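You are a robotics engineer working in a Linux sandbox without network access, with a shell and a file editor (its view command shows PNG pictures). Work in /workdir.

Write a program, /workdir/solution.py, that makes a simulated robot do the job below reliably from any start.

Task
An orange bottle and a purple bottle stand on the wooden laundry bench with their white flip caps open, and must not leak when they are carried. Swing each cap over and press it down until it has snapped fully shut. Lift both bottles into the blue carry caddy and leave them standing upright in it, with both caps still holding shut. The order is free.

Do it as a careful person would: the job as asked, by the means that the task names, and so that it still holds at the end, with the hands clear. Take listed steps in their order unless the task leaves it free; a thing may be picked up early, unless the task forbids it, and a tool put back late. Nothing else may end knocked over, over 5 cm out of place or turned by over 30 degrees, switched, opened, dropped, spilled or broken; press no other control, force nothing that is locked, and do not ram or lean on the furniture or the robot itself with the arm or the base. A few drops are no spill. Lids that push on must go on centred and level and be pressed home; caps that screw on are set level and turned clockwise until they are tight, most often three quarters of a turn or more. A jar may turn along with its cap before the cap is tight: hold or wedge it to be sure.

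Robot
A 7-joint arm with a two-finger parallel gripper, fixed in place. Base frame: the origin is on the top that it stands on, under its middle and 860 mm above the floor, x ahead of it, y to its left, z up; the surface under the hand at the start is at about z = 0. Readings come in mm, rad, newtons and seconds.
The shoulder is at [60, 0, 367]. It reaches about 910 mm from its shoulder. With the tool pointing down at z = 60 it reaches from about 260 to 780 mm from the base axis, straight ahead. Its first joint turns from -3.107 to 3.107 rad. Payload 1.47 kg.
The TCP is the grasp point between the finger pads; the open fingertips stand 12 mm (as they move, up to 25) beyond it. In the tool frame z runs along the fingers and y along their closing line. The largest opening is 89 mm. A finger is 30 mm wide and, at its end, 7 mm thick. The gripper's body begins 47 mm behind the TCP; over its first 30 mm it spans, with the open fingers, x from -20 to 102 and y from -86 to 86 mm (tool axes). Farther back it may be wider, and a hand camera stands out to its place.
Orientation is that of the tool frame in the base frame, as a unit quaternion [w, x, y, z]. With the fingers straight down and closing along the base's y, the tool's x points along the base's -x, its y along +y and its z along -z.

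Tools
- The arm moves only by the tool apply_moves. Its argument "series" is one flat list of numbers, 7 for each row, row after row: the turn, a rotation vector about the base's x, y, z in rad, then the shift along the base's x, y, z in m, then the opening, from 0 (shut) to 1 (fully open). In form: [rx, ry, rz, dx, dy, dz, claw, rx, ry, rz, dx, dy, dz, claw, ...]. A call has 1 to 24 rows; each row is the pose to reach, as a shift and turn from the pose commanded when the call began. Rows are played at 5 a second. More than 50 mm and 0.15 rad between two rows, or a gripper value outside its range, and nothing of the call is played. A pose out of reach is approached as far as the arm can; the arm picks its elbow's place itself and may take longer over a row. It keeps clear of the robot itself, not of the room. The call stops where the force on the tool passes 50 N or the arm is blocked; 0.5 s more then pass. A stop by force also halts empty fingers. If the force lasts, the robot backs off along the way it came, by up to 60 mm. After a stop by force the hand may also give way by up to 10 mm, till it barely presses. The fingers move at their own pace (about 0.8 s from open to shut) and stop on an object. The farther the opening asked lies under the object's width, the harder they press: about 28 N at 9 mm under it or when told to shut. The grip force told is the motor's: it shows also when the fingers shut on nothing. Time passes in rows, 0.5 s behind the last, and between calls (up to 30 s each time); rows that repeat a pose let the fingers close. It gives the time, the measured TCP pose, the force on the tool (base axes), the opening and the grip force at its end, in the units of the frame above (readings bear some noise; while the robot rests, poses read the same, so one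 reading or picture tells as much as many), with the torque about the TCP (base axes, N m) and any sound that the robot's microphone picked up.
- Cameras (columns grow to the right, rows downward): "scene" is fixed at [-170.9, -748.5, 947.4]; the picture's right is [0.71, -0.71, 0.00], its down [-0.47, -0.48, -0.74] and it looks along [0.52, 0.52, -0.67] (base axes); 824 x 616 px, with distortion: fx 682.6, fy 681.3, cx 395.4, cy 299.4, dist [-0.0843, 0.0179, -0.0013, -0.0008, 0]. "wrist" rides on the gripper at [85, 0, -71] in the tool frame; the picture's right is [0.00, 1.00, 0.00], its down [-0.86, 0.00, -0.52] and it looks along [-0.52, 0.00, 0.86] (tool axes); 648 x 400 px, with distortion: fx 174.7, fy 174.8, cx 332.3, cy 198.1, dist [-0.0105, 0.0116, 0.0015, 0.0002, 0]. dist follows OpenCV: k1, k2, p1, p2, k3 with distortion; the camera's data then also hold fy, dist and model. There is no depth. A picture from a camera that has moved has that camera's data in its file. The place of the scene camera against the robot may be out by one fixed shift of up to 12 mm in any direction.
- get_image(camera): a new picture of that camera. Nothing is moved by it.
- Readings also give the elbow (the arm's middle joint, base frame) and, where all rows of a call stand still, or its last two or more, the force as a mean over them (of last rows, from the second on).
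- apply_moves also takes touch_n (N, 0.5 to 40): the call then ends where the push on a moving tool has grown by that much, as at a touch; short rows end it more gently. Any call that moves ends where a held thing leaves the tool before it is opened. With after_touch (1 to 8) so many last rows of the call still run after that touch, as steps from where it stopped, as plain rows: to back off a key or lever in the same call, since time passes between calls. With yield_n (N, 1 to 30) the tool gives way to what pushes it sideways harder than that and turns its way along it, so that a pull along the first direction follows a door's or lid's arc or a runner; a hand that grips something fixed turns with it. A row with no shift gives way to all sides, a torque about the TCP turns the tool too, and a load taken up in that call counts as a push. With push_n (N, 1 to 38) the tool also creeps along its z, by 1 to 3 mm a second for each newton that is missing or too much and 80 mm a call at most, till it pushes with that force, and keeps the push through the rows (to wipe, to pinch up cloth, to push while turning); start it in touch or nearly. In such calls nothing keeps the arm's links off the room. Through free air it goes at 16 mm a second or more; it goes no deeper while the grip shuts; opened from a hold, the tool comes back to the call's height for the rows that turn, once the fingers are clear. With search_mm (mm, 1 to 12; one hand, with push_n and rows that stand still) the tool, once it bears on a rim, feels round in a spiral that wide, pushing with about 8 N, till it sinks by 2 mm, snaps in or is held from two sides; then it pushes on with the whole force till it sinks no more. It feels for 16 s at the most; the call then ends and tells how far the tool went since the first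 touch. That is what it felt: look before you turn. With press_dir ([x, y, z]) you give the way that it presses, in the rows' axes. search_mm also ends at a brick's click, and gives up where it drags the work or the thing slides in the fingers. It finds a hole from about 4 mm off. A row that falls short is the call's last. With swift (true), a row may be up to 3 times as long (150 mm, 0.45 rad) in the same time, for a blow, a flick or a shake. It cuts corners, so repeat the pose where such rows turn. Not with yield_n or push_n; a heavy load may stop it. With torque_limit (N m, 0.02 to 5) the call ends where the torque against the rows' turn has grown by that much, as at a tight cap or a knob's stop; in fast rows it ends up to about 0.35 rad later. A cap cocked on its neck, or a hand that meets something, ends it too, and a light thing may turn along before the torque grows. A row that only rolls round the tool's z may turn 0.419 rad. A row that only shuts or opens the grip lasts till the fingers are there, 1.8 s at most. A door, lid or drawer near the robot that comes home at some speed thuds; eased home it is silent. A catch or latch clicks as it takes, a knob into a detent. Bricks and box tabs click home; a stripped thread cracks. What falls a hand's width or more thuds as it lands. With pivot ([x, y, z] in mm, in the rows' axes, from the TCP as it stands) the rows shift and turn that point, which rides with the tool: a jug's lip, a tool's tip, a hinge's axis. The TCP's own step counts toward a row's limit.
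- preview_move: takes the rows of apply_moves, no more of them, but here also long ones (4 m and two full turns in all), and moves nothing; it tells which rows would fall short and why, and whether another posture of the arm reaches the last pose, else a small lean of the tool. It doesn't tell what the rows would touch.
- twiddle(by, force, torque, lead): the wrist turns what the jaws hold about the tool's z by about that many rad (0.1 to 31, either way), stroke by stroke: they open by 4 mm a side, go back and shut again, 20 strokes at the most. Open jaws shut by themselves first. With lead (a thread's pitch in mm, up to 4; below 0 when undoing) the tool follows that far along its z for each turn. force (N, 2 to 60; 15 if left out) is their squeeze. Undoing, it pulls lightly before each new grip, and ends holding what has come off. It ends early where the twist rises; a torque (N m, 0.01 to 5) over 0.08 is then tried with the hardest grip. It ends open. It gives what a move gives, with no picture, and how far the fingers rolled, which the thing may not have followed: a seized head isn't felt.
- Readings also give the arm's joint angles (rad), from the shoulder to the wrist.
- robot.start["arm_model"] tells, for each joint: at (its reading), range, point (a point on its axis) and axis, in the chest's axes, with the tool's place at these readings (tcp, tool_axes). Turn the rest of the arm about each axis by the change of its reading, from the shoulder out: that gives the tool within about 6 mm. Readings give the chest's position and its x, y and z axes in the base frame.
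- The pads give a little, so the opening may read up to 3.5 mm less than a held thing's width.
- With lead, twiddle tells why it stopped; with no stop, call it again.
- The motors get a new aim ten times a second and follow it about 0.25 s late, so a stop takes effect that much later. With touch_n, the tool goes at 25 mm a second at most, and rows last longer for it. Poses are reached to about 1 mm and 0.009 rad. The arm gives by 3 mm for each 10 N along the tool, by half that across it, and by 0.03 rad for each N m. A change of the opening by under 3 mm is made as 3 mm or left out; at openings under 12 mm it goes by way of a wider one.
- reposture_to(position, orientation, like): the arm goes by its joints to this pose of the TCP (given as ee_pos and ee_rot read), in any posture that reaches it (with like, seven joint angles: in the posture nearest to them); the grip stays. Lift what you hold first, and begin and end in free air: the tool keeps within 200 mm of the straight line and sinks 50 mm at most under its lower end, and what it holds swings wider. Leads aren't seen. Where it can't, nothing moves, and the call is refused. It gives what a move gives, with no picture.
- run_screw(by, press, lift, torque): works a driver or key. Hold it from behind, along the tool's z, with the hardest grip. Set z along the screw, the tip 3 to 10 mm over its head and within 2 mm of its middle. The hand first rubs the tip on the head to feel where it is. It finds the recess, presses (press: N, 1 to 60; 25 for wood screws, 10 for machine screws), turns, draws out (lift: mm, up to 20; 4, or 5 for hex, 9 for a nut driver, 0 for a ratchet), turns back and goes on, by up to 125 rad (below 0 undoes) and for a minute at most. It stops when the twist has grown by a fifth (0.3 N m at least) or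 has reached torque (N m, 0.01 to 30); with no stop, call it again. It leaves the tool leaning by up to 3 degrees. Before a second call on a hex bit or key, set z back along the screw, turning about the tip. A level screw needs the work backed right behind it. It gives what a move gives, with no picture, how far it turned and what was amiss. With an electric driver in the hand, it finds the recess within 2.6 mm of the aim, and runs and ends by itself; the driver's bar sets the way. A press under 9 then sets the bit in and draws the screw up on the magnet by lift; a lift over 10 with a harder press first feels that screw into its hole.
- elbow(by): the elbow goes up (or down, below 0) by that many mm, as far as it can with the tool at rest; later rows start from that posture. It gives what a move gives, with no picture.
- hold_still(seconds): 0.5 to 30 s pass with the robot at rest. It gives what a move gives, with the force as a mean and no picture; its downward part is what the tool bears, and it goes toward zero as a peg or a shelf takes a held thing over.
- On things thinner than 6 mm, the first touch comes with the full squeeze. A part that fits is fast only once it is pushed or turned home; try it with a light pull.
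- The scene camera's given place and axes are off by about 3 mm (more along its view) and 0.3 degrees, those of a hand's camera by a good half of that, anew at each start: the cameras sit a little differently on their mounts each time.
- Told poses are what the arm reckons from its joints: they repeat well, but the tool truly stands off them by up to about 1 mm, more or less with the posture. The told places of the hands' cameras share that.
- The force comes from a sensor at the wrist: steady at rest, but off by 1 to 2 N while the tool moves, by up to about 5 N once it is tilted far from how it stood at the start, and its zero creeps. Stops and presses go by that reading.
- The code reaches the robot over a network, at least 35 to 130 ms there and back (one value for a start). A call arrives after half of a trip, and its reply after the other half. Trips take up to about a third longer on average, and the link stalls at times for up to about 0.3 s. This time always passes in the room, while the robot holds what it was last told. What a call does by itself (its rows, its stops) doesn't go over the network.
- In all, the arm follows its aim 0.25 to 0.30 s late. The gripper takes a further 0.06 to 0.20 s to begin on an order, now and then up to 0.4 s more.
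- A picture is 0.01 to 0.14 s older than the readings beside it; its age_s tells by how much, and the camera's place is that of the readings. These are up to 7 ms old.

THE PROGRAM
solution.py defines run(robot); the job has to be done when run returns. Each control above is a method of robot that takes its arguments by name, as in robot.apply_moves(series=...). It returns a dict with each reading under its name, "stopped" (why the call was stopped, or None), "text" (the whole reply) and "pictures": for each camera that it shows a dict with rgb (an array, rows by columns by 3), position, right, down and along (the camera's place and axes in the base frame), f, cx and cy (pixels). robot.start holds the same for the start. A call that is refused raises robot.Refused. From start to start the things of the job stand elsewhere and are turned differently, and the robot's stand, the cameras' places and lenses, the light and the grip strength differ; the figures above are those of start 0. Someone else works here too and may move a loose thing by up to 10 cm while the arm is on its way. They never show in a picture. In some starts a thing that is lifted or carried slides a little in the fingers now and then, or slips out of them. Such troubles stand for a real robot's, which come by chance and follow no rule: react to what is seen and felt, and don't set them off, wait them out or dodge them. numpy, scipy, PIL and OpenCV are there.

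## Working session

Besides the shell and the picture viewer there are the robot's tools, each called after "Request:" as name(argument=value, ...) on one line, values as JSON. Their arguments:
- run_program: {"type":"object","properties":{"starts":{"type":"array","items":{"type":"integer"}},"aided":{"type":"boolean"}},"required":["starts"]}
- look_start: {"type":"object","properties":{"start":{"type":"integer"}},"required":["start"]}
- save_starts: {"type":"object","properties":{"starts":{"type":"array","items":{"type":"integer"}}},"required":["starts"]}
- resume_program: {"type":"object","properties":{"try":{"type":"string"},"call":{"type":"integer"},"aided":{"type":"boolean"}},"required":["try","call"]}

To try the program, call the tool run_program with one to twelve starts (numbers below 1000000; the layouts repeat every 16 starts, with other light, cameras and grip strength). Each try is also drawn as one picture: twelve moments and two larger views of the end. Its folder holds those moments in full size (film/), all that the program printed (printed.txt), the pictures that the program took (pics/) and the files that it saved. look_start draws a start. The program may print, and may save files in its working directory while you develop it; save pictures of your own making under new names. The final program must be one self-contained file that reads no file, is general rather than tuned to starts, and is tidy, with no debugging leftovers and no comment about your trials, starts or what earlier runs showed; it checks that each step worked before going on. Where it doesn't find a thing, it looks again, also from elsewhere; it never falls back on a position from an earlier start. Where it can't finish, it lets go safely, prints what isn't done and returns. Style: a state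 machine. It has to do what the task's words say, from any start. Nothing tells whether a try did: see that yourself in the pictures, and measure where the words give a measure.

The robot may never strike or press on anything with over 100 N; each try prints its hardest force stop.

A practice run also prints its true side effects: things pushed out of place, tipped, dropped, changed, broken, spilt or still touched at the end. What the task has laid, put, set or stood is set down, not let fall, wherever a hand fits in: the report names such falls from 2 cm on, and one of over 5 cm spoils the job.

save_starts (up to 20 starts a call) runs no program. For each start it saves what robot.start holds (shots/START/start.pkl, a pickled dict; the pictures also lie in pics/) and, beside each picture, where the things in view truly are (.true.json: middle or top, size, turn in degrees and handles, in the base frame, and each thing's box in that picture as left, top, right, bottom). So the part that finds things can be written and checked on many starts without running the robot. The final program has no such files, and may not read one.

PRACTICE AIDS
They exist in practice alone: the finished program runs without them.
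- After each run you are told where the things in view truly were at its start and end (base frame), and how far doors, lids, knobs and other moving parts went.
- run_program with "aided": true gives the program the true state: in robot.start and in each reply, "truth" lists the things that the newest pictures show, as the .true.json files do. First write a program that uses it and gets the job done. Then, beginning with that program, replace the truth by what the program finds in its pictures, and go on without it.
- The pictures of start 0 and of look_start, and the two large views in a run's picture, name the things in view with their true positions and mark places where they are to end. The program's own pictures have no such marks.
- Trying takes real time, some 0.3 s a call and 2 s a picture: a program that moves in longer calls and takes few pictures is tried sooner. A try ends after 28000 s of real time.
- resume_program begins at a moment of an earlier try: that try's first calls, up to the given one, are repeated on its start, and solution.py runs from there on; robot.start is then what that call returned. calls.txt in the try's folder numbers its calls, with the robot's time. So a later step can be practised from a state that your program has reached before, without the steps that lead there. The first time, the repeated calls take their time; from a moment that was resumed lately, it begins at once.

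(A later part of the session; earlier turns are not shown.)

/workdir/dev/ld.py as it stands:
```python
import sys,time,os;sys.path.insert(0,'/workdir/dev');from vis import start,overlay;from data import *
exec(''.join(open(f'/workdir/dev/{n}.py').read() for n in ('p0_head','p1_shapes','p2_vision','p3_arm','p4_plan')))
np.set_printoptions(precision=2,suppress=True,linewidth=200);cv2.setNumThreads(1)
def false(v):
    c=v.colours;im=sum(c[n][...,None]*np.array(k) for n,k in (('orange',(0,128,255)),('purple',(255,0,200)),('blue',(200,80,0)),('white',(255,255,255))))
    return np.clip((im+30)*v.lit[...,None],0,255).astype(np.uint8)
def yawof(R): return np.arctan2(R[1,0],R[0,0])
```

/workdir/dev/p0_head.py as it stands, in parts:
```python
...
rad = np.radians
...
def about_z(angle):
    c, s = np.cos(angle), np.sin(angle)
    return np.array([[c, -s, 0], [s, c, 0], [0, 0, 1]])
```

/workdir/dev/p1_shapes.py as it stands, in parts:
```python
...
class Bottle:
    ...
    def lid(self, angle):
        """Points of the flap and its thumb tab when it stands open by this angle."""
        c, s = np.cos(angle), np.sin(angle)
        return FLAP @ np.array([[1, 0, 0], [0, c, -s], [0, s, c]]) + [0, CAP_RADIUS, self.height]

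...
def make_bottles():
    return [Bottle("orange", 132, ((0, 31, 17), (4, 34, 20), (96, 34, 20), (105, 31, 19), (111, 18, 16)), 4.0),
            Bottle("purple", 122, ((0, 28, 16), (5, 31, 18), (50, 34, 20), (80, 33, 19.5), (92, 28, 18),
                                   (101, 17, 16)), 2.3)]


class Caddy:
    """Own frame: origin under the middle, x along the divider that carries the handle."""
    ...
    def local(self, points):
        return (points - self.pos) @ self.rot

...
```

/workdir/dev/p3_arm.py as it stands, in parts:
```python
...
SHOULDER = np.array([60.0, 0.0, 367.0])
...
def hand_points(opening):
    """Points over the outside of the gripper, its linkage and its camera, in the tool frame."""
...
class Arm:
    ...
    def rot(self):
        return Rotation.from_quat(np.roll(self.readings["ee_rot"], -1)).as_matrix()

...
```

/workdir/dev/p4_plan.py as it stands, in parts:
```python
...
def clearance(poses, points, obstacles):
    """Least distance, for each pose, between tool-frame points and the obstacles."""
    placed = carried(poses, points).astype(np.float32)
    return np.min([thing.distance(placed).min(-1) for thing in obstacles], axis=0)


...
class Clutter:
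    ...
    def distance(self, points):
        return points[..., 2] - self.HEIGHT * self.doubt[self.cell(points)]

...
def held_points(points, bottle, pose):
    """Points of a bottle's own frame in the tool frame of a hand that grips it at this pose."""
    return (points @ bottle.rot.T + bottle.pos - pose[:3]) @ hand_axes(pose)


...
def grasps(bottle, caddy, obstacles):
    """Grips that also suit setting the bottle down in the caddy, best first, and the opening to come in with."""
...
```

View /tmp/w.png

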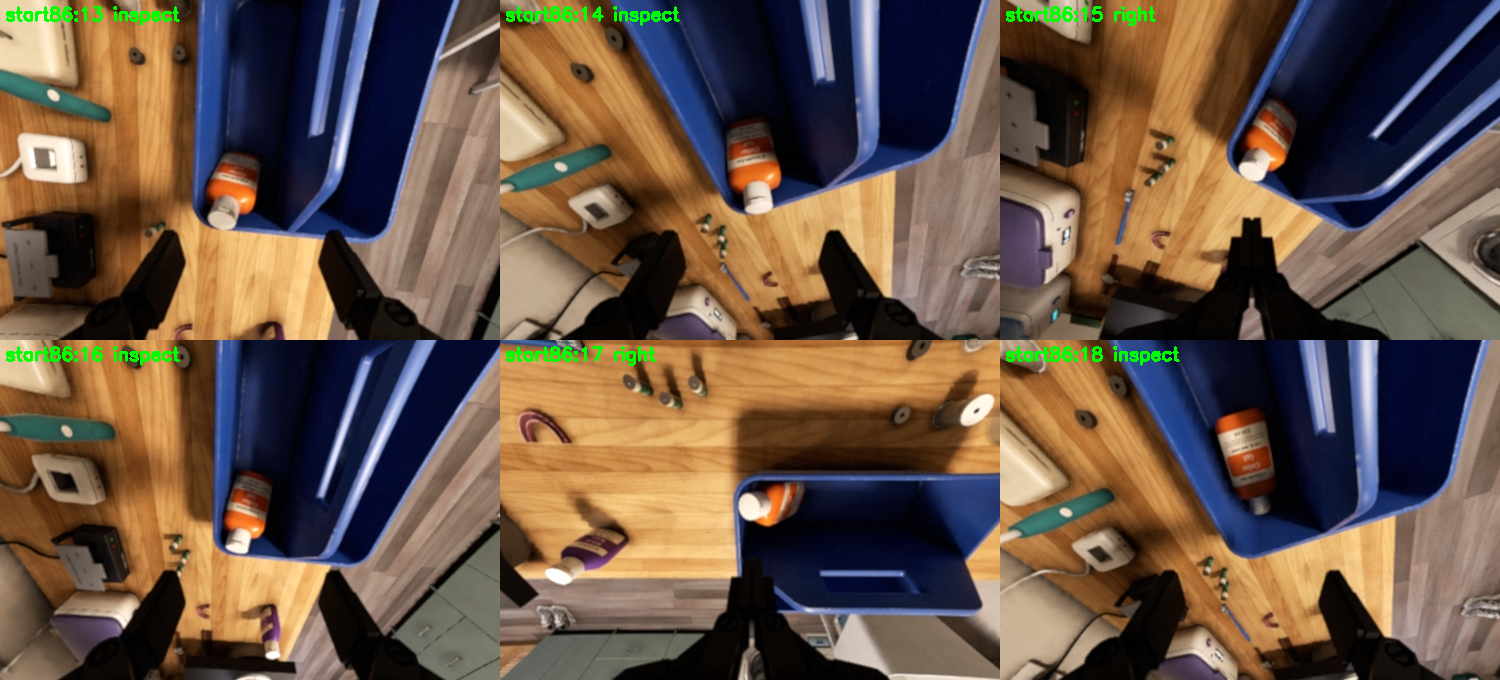

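```bash
cd /workdir/dev; export OPENBLAS_NUM_THREADS=1; cat > ev_g.py <<'E'
exec(open('/workdir/dev/ld.py').read())
rng=np.random.default_rng(1)
CAD=[(498,-508,-35),(704,18,179),(760,5,0),(810,5,0),(806,-11,-95),(884,32,0),(891,-40,3),(512,-502,128),(577,-569,-45),(860,5,0)]
def states(n,lean):
    while n:
        cad=Caddy();x,y,a=CAD[rng.integers(len(CAD))];cad.pos=np.array([x,y,0.]);cad.rot=rz(a);b=make_bottles()[rng.integers(2)];b.flap=0;b.snapped=True
        loc=np.array([[sx*rng.uniform(75,135),sy*rng.uniform(35,85),4] for sx in(-1,1) for sy in(-1,1)])@cad.rot.T+cad.pos
        p=loc[np.argsort(np.linalg.norm(loc-SHOULDER,axis=1))[rng.integers(2)]];R=rz(a+90+rng.normal()*35+180*rng.integers(2))
        P=np.vstack([b.body,b.collar,b.lid(0)]);P=P[P[:,2]>2]
        if cad.distance(P@R.T+p).min()<0: continue
        b.pos,b.rot,t=p,R,0
        if lean:
            e=p-R[:,1]*17
            for t in range(1,80):
                T=Rotation.from_rotvec(R[:,0]*rad(t)).as_matrix();b.pos,b.rot=e+T@(p-e),T@R
                if cad.distance(P@b.rot.T+b.pos).min()<0: break
            if not 16<t<56: continue
        n-=1;yield cad,b,t
if __name__=='__main__':
  for lean in (0,1):
    out=[]
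    for cad,b,t in states(50,lean):
        g,o=grasps(b,cad,[Stand,cad]);l=cad.local(b.top)
        gap=clearance(g[0],hand_points(o[0]),[cad]) if len(g) else -1
        out.append((t,b.colour[0],abs(l[0]),abs(l[1]),len(g),gap))
    print('lean',lean,'feasible',sum(o[4]>0 for o in out),'of',len(out))
    print(' '.join('%d%s(%d,%d):%d'%(o[0],o[1],o[2],o[3],o[5]) for o in sorted(out) if lean or o[5]<5))
E
time python ev_g.py
```

```text
lean 0 feasible 49 of 50
0p(96,39):-1 0p(115,45):2
lean 1 feasible 10 of 50
17o(104,105):9 17o(125,26):5 17p(102,24):-1 18p(51,98):-1 18p(85,24):-1 19p(84,25):5 19p(156,76):-1 20o(57,24):-1 20o(141,98):4 21p(156,55):-1 22o(161,56):5 22p(110,106):-1 22p(155,78):-1 22p(156,58):-1 24o(54,103):9 24p(71,34):-1 24p(151,59):2 24p(152,80):-1 24p(152,90):-1 25o(67,104):4 25p(67,95):-1 25p(151,61):-1 25p(151,54):-1 25p(152,79):-1 26p(50,34):-1 26p(151,84):-1 27o(38,103):-1 27p(47,99):-1 27p(133,23):-1 28o(160,75):2 28p(69,101):-1 28p(125,25):-1 29o(158,57):-1 29p(67,25):-1 29p(152,87):-1 30p(39,104):-1 31o(66,35):-1 31o(157,41):-1 31o(157,72):-1 31p(135,101):-1 32o(59,92):-1 32o(153,70):3 33o(151,81):-1 34o(120,102):-1 35o(153,82):-1 36p(62,102):-1 37p(151,82):-1 38p(31,87):-1 38p(150,28):-1 40p(51,87):-1
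real	0m19.758s
user	0m17.682s
sys	0m1.994s
```

```bash
cd /workdir/dev; export OPENBLAS_NUM_THREADS=1; cat > /tmp/p.py <<'E'
exec(open('/workdir/dev/ld.py').read())
cad=Caddy();cad.pos=np.zeros(3);cad.rot=np.eye(3)
for b in make_bottles():
  print(b.colour)
  for lean in (-30,-20,0,10,20,30,40,50):
    row=[]
    for hd in (0,15,30,45,60,75,90):
        best=(-99,)
        for sg in (1,-1):
          poses=np.array([[x,y,4+b.height-24,rad(hd*sg+(180 if lean<0 else 0)),rad(lean)] for x in np.arange(-126,-80,3) for y in np.arange(45,85,2)])
          b.pos=np.r_[poses[0,:2],4];b.rot=about_z(poses[0,3])
          g1=clearance(poses,held_points(b.outline,b,poses[0]),[cad]);g2=clearance(poses,hand_points(52),[cad]);g=np.minimum(g1,g2);i=g.argmax()
          if g[i]>best[0]: best=(g[i],*poses[i,:2],sg)
        row.append('%3d(%4d,%2d,%+d)'%best)
    print('%3d'%lean,*row)
E
python /tmp/p.py
```

```text
orange
-30   0(-123,71,+1)   5(-117,71,-1)  10(-114,65,-1)  14(-111,61,-1)  15(-108,59,-1)  16(-105,57,-1)  17(-108,57,-1)
-20   0(-126,79,+1)   4(-117,71,-1)   9(-114,69,-1)  14(-111,61,-1)  15(-111,59,-1)  16(-111,57,-1)  17(-111,57,-1)
  0   0(-126,79,+1)   0(-123,79,+1)   4(-120,75,-1)   6(-120,71,+1)   7(-120,67,+1)   7(-120,49,-1)  13(-114,53,-1)
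 10   0(-126,79,+1)   1(-123,71,-1)   8(-114,71,-1)   2(-123,75,+1)   0(-126,73,+1)   4(-123,65,-1)   6(-123,47,-1)
 20   0(-126,79,+1)   4(-117,71,-1)   9(-114,69,-1)   6(-120,69,-1)   1(-126,73,-1)   5(-120,49,-1)   7(-120,53,-1)
 30   0(-123,71,+1)   5(-117,71,-1)  10(-114,65,-1)  14(-111,63,-1)  10(-114,63,-1)  11(-114,63,-1)  10(-117,63,-1)
 40   2(-123,73,+1)   5(-117,69,-1)  10(-114,59,-1)  11(-108,59,-1)  11(-105,57,-1)  13(-102,55,-1)  17(-102,57,-1)
 50   2(-120,73,+1)   3(-105,69,-1)   3( -99,63,-1)   3( -96,69,-1)   2(-111,49,-1)   8( -99,51,-1)  14( -99,55,-1)
purple
-30  -1(-126,59,+1)   4(-120,69,-1)   5(-120,59,-1)   9(-108,57,-1)  10(-102,55,-1)  14( -99,55,-1)  17( -99,57,-1)
-20  -1(-126,79,+1)   2(-123,69,-1)   8(-117,67,-1)  12(-111,61,-1)  17( -99,59,-1)  18( -99,57,-1)  17(-102,57,-1)
  0   0(-126,79,+1)  -1(-126,79,+1)   2(-123,77,+1)   7(-123,73,+1)   8(-120,69,+1)   5(-120,71,+1)  10(-117,51,-1)
 10   0(-126,79,+1)   0(-126,77,-1)   6(-120,71,-1)   3(-126,77,+1)   2(-123,75,+1)   2(-123,63,-1)   6(-120,47,-1)
 20  -1(-126,79,+1)   2(-123,69,-1)   8(-117,67,-1)   8(-120,71,-1)   2(-123,73,-1)   5(-117,49,-1)   5(-120,55,-1)
 30  -1(-126,59,+1)   4(-120,69,-1)   5(-120,59,-1)   8(-108,59,-1)   9(-102,65,-1)   9(-105,67,-1)   9(-108,65,-1)
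 40   0(-126,71,+1)   0(-123,71,-1)   1(-102,53,-1)   1(-111,61,-1)   4( -99,49,-1)  10( -93,51,-1)  16( -93,57,-1)
 50  -1(-117,59,+1)   1(-105,71,-1)   0( -99,51,-1)   0(-108,59,-1)   0( -99,51,-1)   4( -96,51,-1)   6(-102,63,-1)
```

```bash
cd /workdir; ls dev; wc -l dev/p*.py; cat dev/mk.sh; cat dev/p0_head.py dev/p1_shapes.py
```

```text
base.py
data.py
devcollar.py
devdrop.py
devlay.py
devlog.py
devunwind.py
e1.py
e2.py
e3.py
ed.py
ev_b.py
ev_c.py
ev_f.py
ev_g.py
ev_h.py
ev_i.py
ev_k.py
ev_k2.py
ev_l.py
ev_o.py
ev_r.py
ev_r2.py
ev_s.py
ld.py
lg.sh
mk.sh
old
ov_b.py
ov_c.py
ov_n.py
p0_head.py
p1_shapes.py
p2_vision.py
p3_arm.py
p4_plan.py
p5_job.py
pics.py
probe.py
probe2.py
sheet.py
stub_job.py
vis.py
   36 dev/p0_head.py
  148 dev/p1_shapes.py
  288 dev/p2_vision.py
  184 dev/p3_arm.py
  311 dev/p4_plan.py
  540 dev/p5_job.py
   10 dev/pics.py
   12 dev/probe.py
    8 dev/probe2.py
 1537 total
cd /workdir/dev; cat p0_head.py p1_shapes.py p2_vision.py p3_arm.py p4_plan.py p5_job.py $1 > ../solution.py; python -m py_compile ../solution.py && wc -l ../solution.py
"""Snap the flip caps of two bottles shut and stand the bottles in the carry caddy.

Lengths are in mm and angles in rad, in the robot's base frame. A hand pose is
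[x, y, z, heading, lean]: the TCP, the bearing of the hand's camera side, and how far
the fingers tilt from straight down toward that bearing. The closing line stays level.
"""
import itertools
from collections import Counter, deque
from dataclasses import dataclass, field
from enum import Enum, auto

import cv2
import numpy as np
from scipy.spatial.transform import Rotation

UP = np.array([0.0, 0.0, 1.0])
rad = np.radians


def wrap(angle):
    return (angle + np.pi) % (2 * np.pi) - np.pi


def bearing(angle):
    return np.array([np.cos(angle), np.sin(angle), 0.0])


def yaw_of(rot):
    return np.arctan2(rot[1, 0], rot[0, 0])


def about_z(angle):
    c, s = np.cos(angle), np.sin(angle)
    return np.array([[c, -s, 0], [s, c, 0], [0, 0, 1]])


# ---------------------------------------------------------------- shapes of the things

CAP_RADIUS, COLLAR_HEIGHT, FLAP_THICKNESS = 17.0, 21.0, 8.0
HALF_WIDTH, HALF_DEPTH = 34.0, 20.0
PRESS_FORCES = (22, 28, 33)


def oval(a, b, z, power=2.0, count=24):
    t = np.linspace(0, 2 * np.pi, count, endpoint=False)
    c, s = np.cos(t), np.sin(t)
    return np.c_[a * np.sign(c) * abs(c) ** (2 / power), b * np.sign(s) * abs(s) ** (2 / power),
                 np.full(count, z)]


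def rounded_rectangle(a, b, radius, z):
    arcs = oval(radius, radius, z, count=20) @ about_z(np.pi / 20)
    return arcs + np.sign(arcs) * [a - radius, b - radius, 0]


def rectangle_distance(x, y, a, b, radius):
    dx, dy = abs(x) - a + radius, abs(y) - b + radius
    return corner_distance(dx, dy) - radius


def corner_distance(u, v):
    """Signed distance to the quadrant where both u and v are negative."""
    return np.hypot(np.maximum(u, 0), np.maximum(v, 0)) + np.minimum(np.maximum(u, v), 0)


FLAP = np.vstack([oval(CAP_RADIUS, CAP_RADIUS, 0), oval(CAP_RADIUS, CAP_RADIUS, FLAP_THICKNESS),
                  [[-5, -20, 5], [5, -20, 5]]]) - [0, CAP_RADIUS, 0]


@dataclass(eq=False)
class Bottle:
    """Own frame: origin under the middle, x along the broad face, the hinge on the +y side."""
    colour: str
    height: float           # top of the collar, where the flap is hinged
    profile: tuple          # (z, half width, half depth) of the body
    squareness: float
    pos: np.ndarray = None
    rot: np.ndarray = None
    flap: float = rad(70)
    snapped: bool = False
    shaken: bool = False                            # fallen or slid since its cap was last pressed
    snap_force: float = PRESS_FORCES[-1]            # a press that is known to be enough
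    views: list = field(default_factory=list)       # close views since anything was last handled
    false_leads: list = field(default_factory=list)
    blocked_leans: list = field(default_factory=list)      # grips that met something where it now lies
    tries: Counter = field(default_factory=Counter)
    rightings: int = 0
    useless_grips: int = 0                          # grips with which no place in the caddy was reached
    given_up: bool = False

    def __post_init__(self):
        self.body = np.vstack([oval(a, b, z, self.squareness) for z, a, b in self.profile])
        self.collar = np.vstack([oval(CAP_RADIUS, CAP_RADIUS, self.height - drop)
                                 for drop in (0, COLLAR_HEIGHT)])
        across = np.linspace(-28, 28, 5)
        bulge = HALF_DEPTH * (1 - abs(across / HALF_WIDTH) ** self.squareness) ** (1 / self.squareness)
        self.label = np.array([[x, y, z] for x, y in zip(across, bulge) for z in (14, self.height - 44)])
        self.outline = np.vstack([oval(HALF_WIDTH, HALF_DEPTH, z, self.squareness, 16)
                                  for z in (0, 40, self.height - 35)])

    @property
    def upright(self):
        return self.rot[2, 2] > 0.99

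    @property
    def lying(self):
        return self.rot[2, 2] < 0.5

    @property
    def sealed(self):
        return self.snapped and not self.shaken

    @property
    def yaw(self):
        return yaw_of(self.rot)

    @property
    def middle(self):
        return self.pos + self.rot[:, 2] * self.height / 2

    @property
    def top(self):
        return self.pos + self.rot[:, 2] * self.height

    def lid(self, angle):
        """Points of the flap and its thumb tab when it stands open by this angle."""
        c, s = np.cos(angle), np.sin(angle)
        return FLAP @ np.array([[1, 0, 0], [0, c, -s], [0, s, c]]) + [0, CAP_RADIUS, self.height]

    def distance(self, points):
        x, y, z = np.moveaxis((points - self.pos) @ self.rot, -1, 0)
        body = corner_distance(rectangle_distance(x, y, HALF_WIDTH, HALF_DEPTH, 12),
                               np.maximum(z - self.height + COLLAR_HEIGHT, -z))
        top = self.height + FLAP_THICKNESS + 32 * np.sin(min(self.flap, np.pi / 2))
        return np.minimum(body, corner_distance(np.hypot(x, y) - 23, np.maximum(z - top, -z)))


def make_bottles():
    return [Bottle("orange", 132, ((0, 31, 17), (4, 34, 20), (96, 34, 20), (105, 31, 19), (111, 18, 16)), 4.0),
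            Bottle("purple", 122, ((0, 28, 16), (5, 31, 18), (50, 34, 20), (80, 33, 19.5), (92, 28, 18),
                                   (101, 17, 16)), 2.3)]


class Caddy:
    """Own frame: origin under the middle, x along the divider that carries the handle."""
    RIM, FLOOR, HANDLE = 121.0, 4.0, 210.0
    TUB = np.vstack([rounded_rectangle(178, 128, 28, RIM - 2), rounded_rectangle(162, 112, 22, 0)])
    DIVIDER = np.array([[x * side, y, z] for x, z in ((174, RIM), (104, HANDLE - 4), (90, HANDLE))
                        for side in (-1, 1) for y in (-5, 5)])

    def __init__(self):
        self.pos = self.rot = None
        self.measured = False

    @property
    def place(self):
        return np.r_[self.pos[:2], yaw_of(self.rot)]

    def local(self, points):
        return (points - self.pos) @ self.rot

    def contains(self, points, margin=0):
        return (abs(self.local(points)[..., :2]) < np.array([170, 120]) + margin).all(-1)

    def distance(self, points):
        x, y, z = np.moveaxis(self.local(points), -1, 0)
        outside = rectangle_distance(x, y, 180, 130, 28)
        inset = 21 - 13 * np.clip(z / self.RIM, 0, 1)
        wall = corner_distance(np.maximum(outside, -outside - inset), z - self.RIM)
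        above = np.maximum(z - self.HANDLE, 0.68 * (z - self.HANDLE) + 0.73 * (abs(x) - 100))
        divider = corner_distance(np.maximum(abs(y) - 6, abs(x) - 178), above)
        return np.minimum(wall, divider)


class Stand:
    """The robot's own mounting plate and column."""

    @staticmethod
    def distance(points):
        x, y, z = np.moveaxis(points, -1, 0)
        plate = corner_distance(rectangle_distance(x, y - 33, 138, 172, 2), z - 100)
        return np.minimum(plate, np.hypot(x - 60, y) - 65)
```

```bash
cd /workdir; cat dev/p5_job.py
```

```text
# ---------------------------------------------------------------- the job

class State(Enum):
    START = auto()
    CHOOSE = auto()
    UNWIND = auto()
    FIND_CADDY = auto()
    MEASURE_CADDY = auto()
    SEARCH = auto()
    INSPECT = auto()
    FOLD_CAP = auto()
    PRESS_CAP = auto()
    STAND_UP = auto()
    DRAG = auto()
    RIGHT = auto()
    GRIP = auto()
    CARRY = auto()
    PUT_BACK = auto()
    FINISH = auto()
    DONE = auto()


MOST_TRIES = {State.SEARCH: 8, State.INSPECT: 40, State.FOLD_CAP: 8, State.STAND_UP: 10, State.RIGHT: 5,
              State.GRIP: 10}
GOOD_MATCH = 0.3
CHECKING_HEIGHT, FEELING_HEIGHT = 44.0, 60.0
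SMALL_SLIDE, SLIDE_TO_COLLAR = 22.0, 28.0
SLIGHT_DRIFT, LARGE_DRIFT = 0.9, 1.9


class Job:
    """Each state does one step and names the next; every step is followed by a fresh look."""

    def __init__(self, robot):
        self.robot = robot
        self.arm = Arm(robot)
        self.caddy = Caddy()
        self.bottles = make_bottles()
        self.bottle = None          # the one that is being worked on
        self.direction = None       # bearing of the work area from the shoulder
        self.grip_pose = None       # where the bottle in the hand was taken
        self.grip_width = 0.0
        self.fell_short = False     # a pose was out of reach since the arm was last unwound
        self.recent_views = deque(maxlen=10)
        self.tries = Counter()

    def run(self):
        state = State.START
        while state is not State.DONE:
            try:
                state = getattr(self, state.name.lower())()
            except self.robot.Refused:
                state = self.after_refusal(state)

    def after_refusal(self, state):
        self.forget_views()
        if state is State.FINISH:
            return State.DONE
        if self.grip_pose is not None:
            return State.FINISH if state is State.PUT_BACK else State.PUT_BACK
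        return State.CHOOSE

    # ---- what is known

    def things(self):
        return [Stand, *(thing for thing in (self.caddy, *self.bottles) if thing.pos is not None)]

    def obstacles(self):
        return [thing for thing in self.things() if thing is not self.bottle]

    def clutter(self):
        return Clutter(self.recent_views, self.bottle, self.caddy)

    def lacks(self, bottle):
        """What is still to be done about a bottle."""
        if bottle.pos is None:
            return ["was not found"]
        wrong = (("is not known to have its cap snapped shut", not bottle.sealed),
                 ("is not upright", not bottle.upright),
                 ("is not in the caddy", not self.caddy.contains(bottle.middle)))
        return [text for text, applies in wrong if applies]

    def in_work_area(self, point):
        along, aside, _ = (point - SHOULDER) @ about_z(self.direction)
        return -100 < along < 1100 and abs(aside) < 360

    def forget_views(self):
        for bottle in self.bottles:
            bottle.views = []

    def move_caddy(self, seen):
        for bottle in self.bottles:
            if self.caddy.pos is not None and bottle.pos is not None and self.caddy.contains(bottle.middle):
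                turn = about_z(wrap(2 * (yaw_of(seen.rot) - yaw_of(self.caddy.rot))) / 2)
                bottle.pos, bottle.rot = seen.pos + turn @ (bottle.pos - self.caddy.pos), turn @ bottle.rot
        self.caddy.pos, self.caddy.rot = seen.pos, seen.rot

    def take_in(self, seen, view, in_place):
        """Believe a close view of the bottle; a new place or a new tilt has to be seen a second time."""
        bottle = self.bottle
        same_tilt = seen.rot[:, 2] @ bottle.rot[:, 2] > np.cos(rad(14))
        bottle.pos, bottle.rot, bottle.flap = seen.pos, seen.rot, seen.flap
        if in_place and (bottle.upright or same_tilt):
            bottle.shaken |= not bottle.upright
            in_doubt = bottle.upright and (bottle.shaken or self.caddy.contains(bottle.middle))
            if bottle.snapped and in_doubt and BottleFit(bottle, [view]).flap_stands_open():
                bottle.snapped = False
            else:
                bottle.views = [view]

    # ---- looking and moving

    def look(self, camera="wrist"):
        self.recent_views.append(View(self.arm.picture(camera), camera == "wrist"))
        return self.recent_views[-1]

    def look_round(self):
        """Views from where the hand is, then from one lookout after the other."""
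        yield self.look("scene")
        yield self.look()
        for pose in lookouts(self.direction):
            if self.travel(pose[None]) is not None:
                yield self.look()
                yield self.look("scene")

    def still_there(self, bottle):
        """Take one more look; if it agrees with the last, refine the bottle's place from both."""
        view = self.look()
        seen = BottleFit(bottle, [view]).as_known()
        marks = bottle.outline if bottle.upright else np.array([0 * UP, bottle.height * UP])
        if seen.match < GOOD_MATCH - 0.1 or seen.offset(bottle, marks) > (16 if bottle.upright else 22):
            bottle.views = []
            return False
        bottle.views = [*bottle.views[:1], view]
        seen = BottleFit(bottle, bottle.views).as_known()
        bottle.pos, bottle.rot, bottle.flap = seen.pos, seen.rot, seen.flap
        return True

    def others_have_moved(self):
        """Check in the scene camera that the caddy and the other bottle are still where they were."""
        view = self.look("scene")
        if self.tries["moved"] >= 3:
            return False
        seen = fit_caddy(view, [self.caddy.place])
        self.caddy.measured = seen.match < GOOD_MATCH or seen.offset(self.caddy, Caddy.TUB) < 45
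        gone = [thing for thing in self.obstacles()
                if thing in self.bottles and view.bare(np.array([thing.middle, thing.top])).min() > 0.7]
        for bottle in gone:
            bottle.pos, bottle.views = None, []
        moved = bool(gone) or not self.caddy.measured
        self.tries["moved"] += moved
        return moved

    def reachable(self, poses, onward, points, obstacles, heights):
        """The index of the first pose that the arm can go to and on from, and the route to above it."""
        for index, (pose, more) in enumerate(zip(poses, onward)):
            for height in heights:
                for path in sorted(routes(self.arm.pose, pose, points, obstacles, height), key=effort):
                    if self.arm.reaches(np.vstack([path, pose, more])):
                        return index, path
        return None, None

    def travel(self, poses, onward=None, opening=FULL_OPENING):
        """Take the empty hand to the first pose in reach; gives its index, or None."""
        arm = self.arm
        index, path = self.reachable(poses, poses if onward is None else onward, hand_points(FULL_OPENING),
                                     self.things(), (TRAVEL_HEIGHT, TRAVEL_HEIGHT - 50))
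        if index is None:
            self.fell_short = True
            return None
        arm.claw = np.broadcast_to(opening, len(poses))[index] / FULL_OPENING
        if arm.follow(path, 45) and (path[-1, 2] < poses[index, 2] + 3 or arm.move(poses[index], 10, touch_n=6)):
            return index
        arm.rise(60)
        self.caddy.measured = False
        self.forget_views()
        return None

    def take(self, pose, widest):
        """Go on to a grip and close on the bottle; back off unless it is felt between the fingers."""
        arm = self.arm
        hover, opening = arm.pose, arm.claw * FULL_OPENING
        self.forget_views()
        arm.move(pose, 10, touch_n=5)
        if np.linalg.norm(arm.pos - pose[:3]) < 12:
            arm.set_opening(GRIP_OPENING)
            if self.holding() and arm.opening < widest + 7:
                self.grip_pose, self.grip_width = arm.pose, arm.opening
                return True
            arm.set_opening(opening)
        arm.move(hover, 20)
        return False

    def stroke(self, plan, force):
        """Press the shut fingertips on the bottle and draw it along; gives how far they went."""
        arm, shift = self.arm, np.zeros(3)
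        for second_look in (True, False):
            paths = plan()
            index = self.travel(paths[:, 0], paths, opening=0)
            if index is None or second_look and not self.still_there(self.bottle):
                return shift
        self.forget_views()
        on_top, *onward = paths[index, 1:]
        arm.move(shifted(on_top, -14 * UP), 10, touch_n=force / 2 + 1)
        if abs(arm.pos[2] - on_top[2]) < 13:
            arm.follow(arm.pose + onward - on_top, force, push_n=force, press_dir=[0, 0, -1])
            shift = (arm.pos - on_top[:3]) * [1, 1, 0]
        arm.rise(15, 5)
        arm.rise(95)
        return shift

    def hand_and_load(self):
        return np.vstack([hand_points(self.arm.opening), held_points(self.bottle.outline, self.bottle, self.grip_pose)])

    def holding(self):
        return self.arm.opening > self.arm.claw * FULL_OPENING + 4

    def new_slide(self):
        """How far the bottle has sunk since the last check if the fingers have had to close on its collar."""
        if not self.holding() or self.arm.opening > self.grip_width - 3.5:
            return 0.0
        self.grip_pose, self.grip_width = shifted(self.grip_pose, UP * SLIDE_TO_COLLAR), self.arm.opening
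        self.bottle.shaken = True
        return SLIDE_TO_COLLAR

    def set_down(self, pose):
        """Lower the bottle, which may have slid in the fingers, till it is felt to stand."""
        arm = self.arm
        if arm.pos[2] > pose[2] + FEELING_HEIGHT + 5 and arm.opening > 2 * CAP_RADIUS + 2.5:
            arm.move(shifted(pose, UP * FEELING_HEIGHT), 25)
        if not self.holding():
            return False
        touched = not arm.move(shifted(pose, -18 * UP), 8, touch_n=4)
        return arm.pos[2] < pose[2] + self.new_slide() + SMALL_SLIDE and touched and self.holding()

    def note_standing(self):
        """Note where the bottle stands now that the hand has set it down."""
        bottle, turn = self.bottle, self.arm.rot @ hand_axes(self.grip_pose).T
        foot = self.arm.pos + turn @ (bottle.pos - self.grip_pose[:3])
        bottle.pos = np.r_[foot[:2], Caddy.FLOOR * self.caddy.contains(foot)]
        bottle.rot = about_z(yaw_of(turn @ bottle.rot))

    def let_go(self, opening):
        """Open, and draw the fingers back along their length."""
        self.grip_pose = None
        self.arm.set_opening(opening)
        back = -self.arm.rot[:, 2] if abs(self.arm.pose[4]) > rad(45) else UP
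        self.arm.move(shifted(self.arm.pose, back * RETREAT), 20)

    def lost_it(self):
        """The bottle left the fingers: look for it below the hand first, and doubt its cap."""
        bottle, self.grip_pose = self.bottle, None
        bottle.pos, bottle.rot = self.arm.pos * [1, 1, 0], np.eye(3)
        bottle.shaken, bottle.rightings, bottle.blocked_leans = True, 0, []
        self.recent_views.clear()
        self.caddy.measured = False
        self.arm.rise_to(260)
        self.arm.set_opening(FULL_OPENING)
        return State.CHOOSE

    # ---- the states

    def start(self):
        seen = find_caddy([View(self.robot.start["pictures"]["scene"], False)])
        if seen:
            self.move_caddy(seen)
        self.direction = from_shoulder(np.r_[seen.pos if seen else self.arm.pos, 0, 0])[1]
        home = lookouts(self.direction)[0]
        self.arm.move(np.r_[home[:3], self.arm.pose[3:]])
        self.arm.unwind(home)
        return State.CHOOSE

    def choose(self):
        if self.arm.drift > (SLIGHT_DRIFT if self.fell_short else LARGE_DRIFT) and self.tries[State.UNWIND] < 24:
            return State.UNWIND
        if not self.caddy.measured:
            self.tries[State.MEASURE_CADDY] += 1
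            if self.tries[State.MEASURE_CADDY] > 15:
                return State.FINISH
            return State.FIND_CADDY if self.caddy.pos is None else State.MEASURE_CADDY
        waiting = [bottle for bottle in self.bottles
                   if not bottle.given_up and (self.lacks(bottle) or not bottle.views)]
        if not waiting:
            return State.FINISH
        bottle = self.bottle = min(waiting, key=self.urgency)
        if bottle.pos is None:
            state = State.SEARCH
        elif not bottle.views:
            state = State.INSPECT
        elif bottle.lying:
            state = State.STAND_UP
        elif not bottle.upright:
            state = self.way_to_right(bottle)
        else:
            state = State.GRIP if bottle.sealed else State.FOLD_CAP
        bottle.tries[state] += 1
        bottle.given_up = bottle.tries[state] > MOST_TRIES[state]
        return State.CHOOSE if bottle.given_up else state

    def urgency(self, bottle):
        """First know where both are and check the last step; then the caps; then carry, the nearer one first."""
        if bottle.pos is None:
            return (False,)
        unchecked = bottle is self.bottle and not bottle.views
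        order = self.caddy.distance(bottle.middle) // 40 if bottle.sealed else bottle is not self.bottle
        return (True, not unchecked, not self.lacks(bottle), bottle.sealed, bottle.tries[State.GRIP] // 2, order,
                bottle is not self.bottle)

    def way_to_right(self, bottle):
        """The ways to deal with a leaning bottle, taken in turn."""
        ways = [State.RIGHT, State.GRIP] if bottle.rot[2, 2] > np.cos(rad(38)) else [State.GRIP, State.RIGHT]
        if not self.caddy.contains(bottle.middle):
            ways.append(State.STAND_UP)
        bottle.rightings += 1
        return ways[(bottle.rightings - 1) % len(ways)]

    def unwind(self):
        """Take the hand high over the bench and bring the joints back to mid range."""
        home = lookouts(self.direction)[self.tries[State.UNWIND] % 3]
        self.tries[State.UNWIND] += 1
        if self.travel(home[None]) is None:
            self.arm.rise_to(home[2])
        self.arm.unwind(home)
        self.fell_short = False
        return State.CHOOSE

    def find_caddy(self):
        for view in self.look_round():
            seen = find_caddy([view])
            if seen:
                self.move_caddy(seen)
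                self.direction = from_shoulder(np.r_[seen.pos, 0, 0])[1]
                break
        return State.CHOOSE

    def measure_caddy(self):
        if self.travel(caddy_viewing_poses(self.caddy)) is not None:
            seen = find_caddy([self.look()])
            if seen is None:
                self.caddy.pos = None
            else:
                self.caddy.measured = np.linalg.norm(seen.pos - self.caddy.pos) < 45
                self.move_caddy(seen)
        return State.CHOOSE

    def search(self):
        bottle = self.bottle
        least = 0.2 if bottle.tries[State.SEARCH] < 3 else -0.3
        for view in self.look_round():
            for seen in find_bottle(bottle, view, self.caddy):
                new = all(np.linalg.norm(seen.pos - lead) > 40 for lead in bottle.false_leads)
                if seen.match > least and new and self.in_work_area(seen.pos):
                    bottle.pos, bottle.rot, bottle.flap = seen.pos, seen.rot, seen.flap
                    return State.CHOOSE
        bottle.false_leads = []
        return State.CHOOSE

    def inspect(self):
        bottle = self.bottle
        poses = viewing_poses(bottle, self.obstacles())
        for view in list(self.recent_views)[-1:]:
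            as_before = np.linalg.norm(carried(poses, HAND_CAMERA)[:, 0] - view.origin, axis=1) < 45
            poses = poses[np.argsort(as_before, kind="stable")]
        for _ in range(3):
            index = self.travel(poses)
            if index is None:
                break
            view = self.look()
            sightings = [(np.linalg.norm(seen.middle(bottle) - bottle.middle), seen)
                         for seen in find_bottle(bottle, view, self.caddy)
                         if seen.match > GOOD_MATCH and self.in_work_area(seen.pos)]
            if sightings:
                moved, seen = max(sightings, key=lambda pair: pair[1].match - pair[0] / 500)
                self.take_in(seen, view, moved < 45)
                return State.CHOOSE
            poses = poses[np.argsort(abs(wrap(poses[:, 3] - poses[index, 3])) < rad(45), kind="stable")]
        bottle.false_leads.append(bottle.pos)
        bottle.pos = None
        return State.CHOOSE

    def fold_cap(self):
        bottle, arm = self.bottle, self.arm
        paths = sweep_paths(bottle, self.obstacles())[2 * (bottle.tries[State.FOLD_CAP] // 3):]
        hovers = paths[:, 0].copy()
        hovers[:, :3] = bottle.pos + UP * (bottle.height + 80)
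        index = self.travel(hovers, paths)
        if index is None or not self.still_there(bottle):
            return State.CHOOSE
        path = sweep_path(bottle, *paths[index, 0, 3:])
        self.forget_views()
        arm.claw, arm.heard = 0.0, ""
        if arm.move(path[0], 12) and arm.move(path[1], 10, touch_n=6):
            arm.follow(path[2:], 4, touch_n=6)
            if np.linalg.norm(arm.pos - path[-1, :3]) < 12:
                return State.PRESS_CAP
        arm.rise(50, 12)
        return State.CHOOSE

    def press_cap(self):
        bottle, arm = self.bottle, self.arm
        above = sweep_path(bottle, *arm.pose[3:])[-1]
        for force in PRESS_FORCES:
            arm.move(shifted(above, -UP * (12 + 0.6 * force)), 2.5, touch_n=force)
            flap_top = arm.pos[2] - above[2] + 14
            arm.rise(8, 4)
            if "click" in arm.heard:
                bottle.snap_force = force
            bottle.snapped = force >= bottle.snap_force and -3 < flap_top < FLAP_THICKNESS + 3
            if bottle.snapped or flap_top <= -3:
                break
        if bottle.snapped:
            bottle.flap, bottle.shaken = 0.0, False
        arm.rise(45, 15)
        return State.CHOOSE

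    def stand_up(self):
        bottle, arm = self.bottle, self.arm
        if self.caddy.contains(bottle.middle):
            bottle.given_up = True          # the hand does not fit down to the caddy's floor
            return State.CHOOSE
        self.look("scene")
        clutter = self.clutter()
        grips, cost = fallen_grasps(bottle, self.direction, self.obstacles(), clutter)
        if cost.min(initial=np.inf) > 25 and bottle.tries[State.DRAG] < 3:
            return State.DRAG
        if arm.drift > SLIGHT_DRIFT:
            self.unwind()
        index = self.travel(drawn_back(grips, FALLEN_APPROACH), grips)
        if index is None:
            return State.DRAG
        if not self.still_there(bottle):
            return State.CHOOSE
        grip = fallen_grasp(bottle, grips[index, 4])
        spots = varied(*standing_spots(bottle, grip, self.direction, self.obstacles(), clutter))[0]
        if not self.take(grip, 2 * HALF_WIDTH):
            bottle.blocked_leans.append(grip[4])
            return State.CHOOSE
        clear = drawn_back(spots, RETREAT)
        ways_out = np.stack([clear, shifted(clear, UP * TRAVEL_HEIGHT)], axis=1)
        index, path = self.reachable(spots, ways_out, self.hand_and_load(), [*self.obstacles(), clutter],
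                                     (SKIM_HEIGHT,))
        if index is None or not (arm.follow(path, 30) and self.set_down(spots[index])):
            return State.PUT_BACK
        self.note_standing()
        self.let_go(FULL_OPENING)
        return State.CHOOSE

    def drag(self):
        bottle, clutter = self.bottle, self.clutter()
        bottle.tries[State.DRAG] += 1
        if bottle.views:
            shift = self.stroke(lambda: dragging_strokes(bottle, self.direction, self.obstacles(), clutter), 8)
            bottle.pos, bottle.blocked_leans = bottle.pos + shift, []
        return State.CHOOSE

    def right(self):
        bottle, clutter = self.bottle, self.clutter()
        shift = self.stroke(lambda: righting_strokes(bottle, self.obstacles(), clutter), 4)
        bottle.pos = bottle.pos + shift / 2
        return State.CHOOSE

    def grip(self):
        bottle = self.bottle
        grips, openings = (options[bottle.useless_grips:] for options in grasps(bottle, self.caddy, self.obstacles()))
        index = self.travel(shifted(grips, UP * 75), grips, openings)
        top, yaw = bottle.top, bottle.yaw
        if index is None or self.others_have_moved() or not self.still_there(bottle):
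            return State.CHOOSE
        correction = np.r_[bottle.top - top, wrap(bottle.yaw - yaw) * bottle.upright, 0]
        return State.CARRY if self.take(grips[index] + correction, 2 * HALF_DEPTH) else State.CHOOSE

    def carry(self):
        bottle, arm = self.bottle, self.arm
        clutter, blocked = self.clutter(), []
        for _ in range(3):
            plans = carry_plans(bottle, self.grip_pose, arm.pose, self.hand_and_load(), self.caddy, self.obstacles(),
                                clutter)
            spot, path = next(((spot, path) for spot, path in plans
                               if all(np.linalg.norm(spot[:2] - other[:2]) > 10 for other in blocked)
                               and arm.reaches([*path, spot])), (None, None))
            if spot is None:
                break
            path = in_steps([arm.pose, *path], 6)
            check = np.argmax(path[:, 2] > self.grip_pose[2] + CHECKING_HEIGHT)
            lifted = arm.follow(path[:check + 1], CARRY_STEP)
            if self.new_slide():
                return State.PUT_BACK
            if not (lifted and arm.follow(path[check:], CARRY_STEP)):
                break
            spot = shifted(spot, UP * self.new_slide())
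            seen = fit_caddy(self.look(), [self.caddy.place])
            if seen.match < GOOD_MATCH - 0.1:
                self.caddy.measured = False
                return State.PUT_BACK
            if seen.offset(self.caddy, self.caddy.local(spot[None, :3])) > 12:
                self.move_caddy(seen)
            elif self.set_down(spot):
                self.note_standing()
                self.let_go(RELEASE_OPENING)
                return State.CHOOSE
            elif self.holding():
                blocked.append(spot)
            else:
                break
        bottle.useless_grips += self.holding()
        return State.PUT_BACK

    def put_back(self):
        """Stand a bottle that cannot be carried on right here if it is low over the bench, else where it was."""
        bottle, arm = self.bottle, self.arm
        self.new_slide()
        *aside, height = arm.pos - self.grip_pose[:3]
        low = bottle.upright and height < CHECKING_HEIGHT + 10 and not self.caddy.contains(arm.pos)
        if self.holding() and not low and np.hypot(*aside) > 10:
            obstacles = [*self.obstacles(), self.clutter()]
            least = SKIM_HEIGHT if self.caddy.measured else CARRY_HEIGHT + 30
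            arm.follow(route([arm.pose, self.grip_pose], self.hand_and_load(), obstacles, least), 30)
        self.set_down(np.r_[arm.pos[:2], self.grip_pose[2], arm.pose[3:]])
        if not self.holding():
            return self.lost_it()
        if bottle.upright:
            self.note_standing()
        self.let_go(self.grip_width + 20)
        return State.CHOOSE

    def finish(self):
        if self.caddy.pos is None:
            print("Not done: the caddy was not found.")
        for bottle in self.bottles if self.caddy.pos is not None else ():
            if self.lacks(bottle):
                print(f"Not done: the {bottle.colour} bottle {' and '.join(self.lacks(bottle))}.")
        if self.grip_pose is not None:
            self.arm.move(shifted(self.arm.pose, UP * (20 - self.arm.pos[2])), 8, touch_n=4)
            self.let_go(FULL_OPENING)
        self.arm.rise_to(300)
        return State.DONE


def run(robot):
    Job(robot).run()
```

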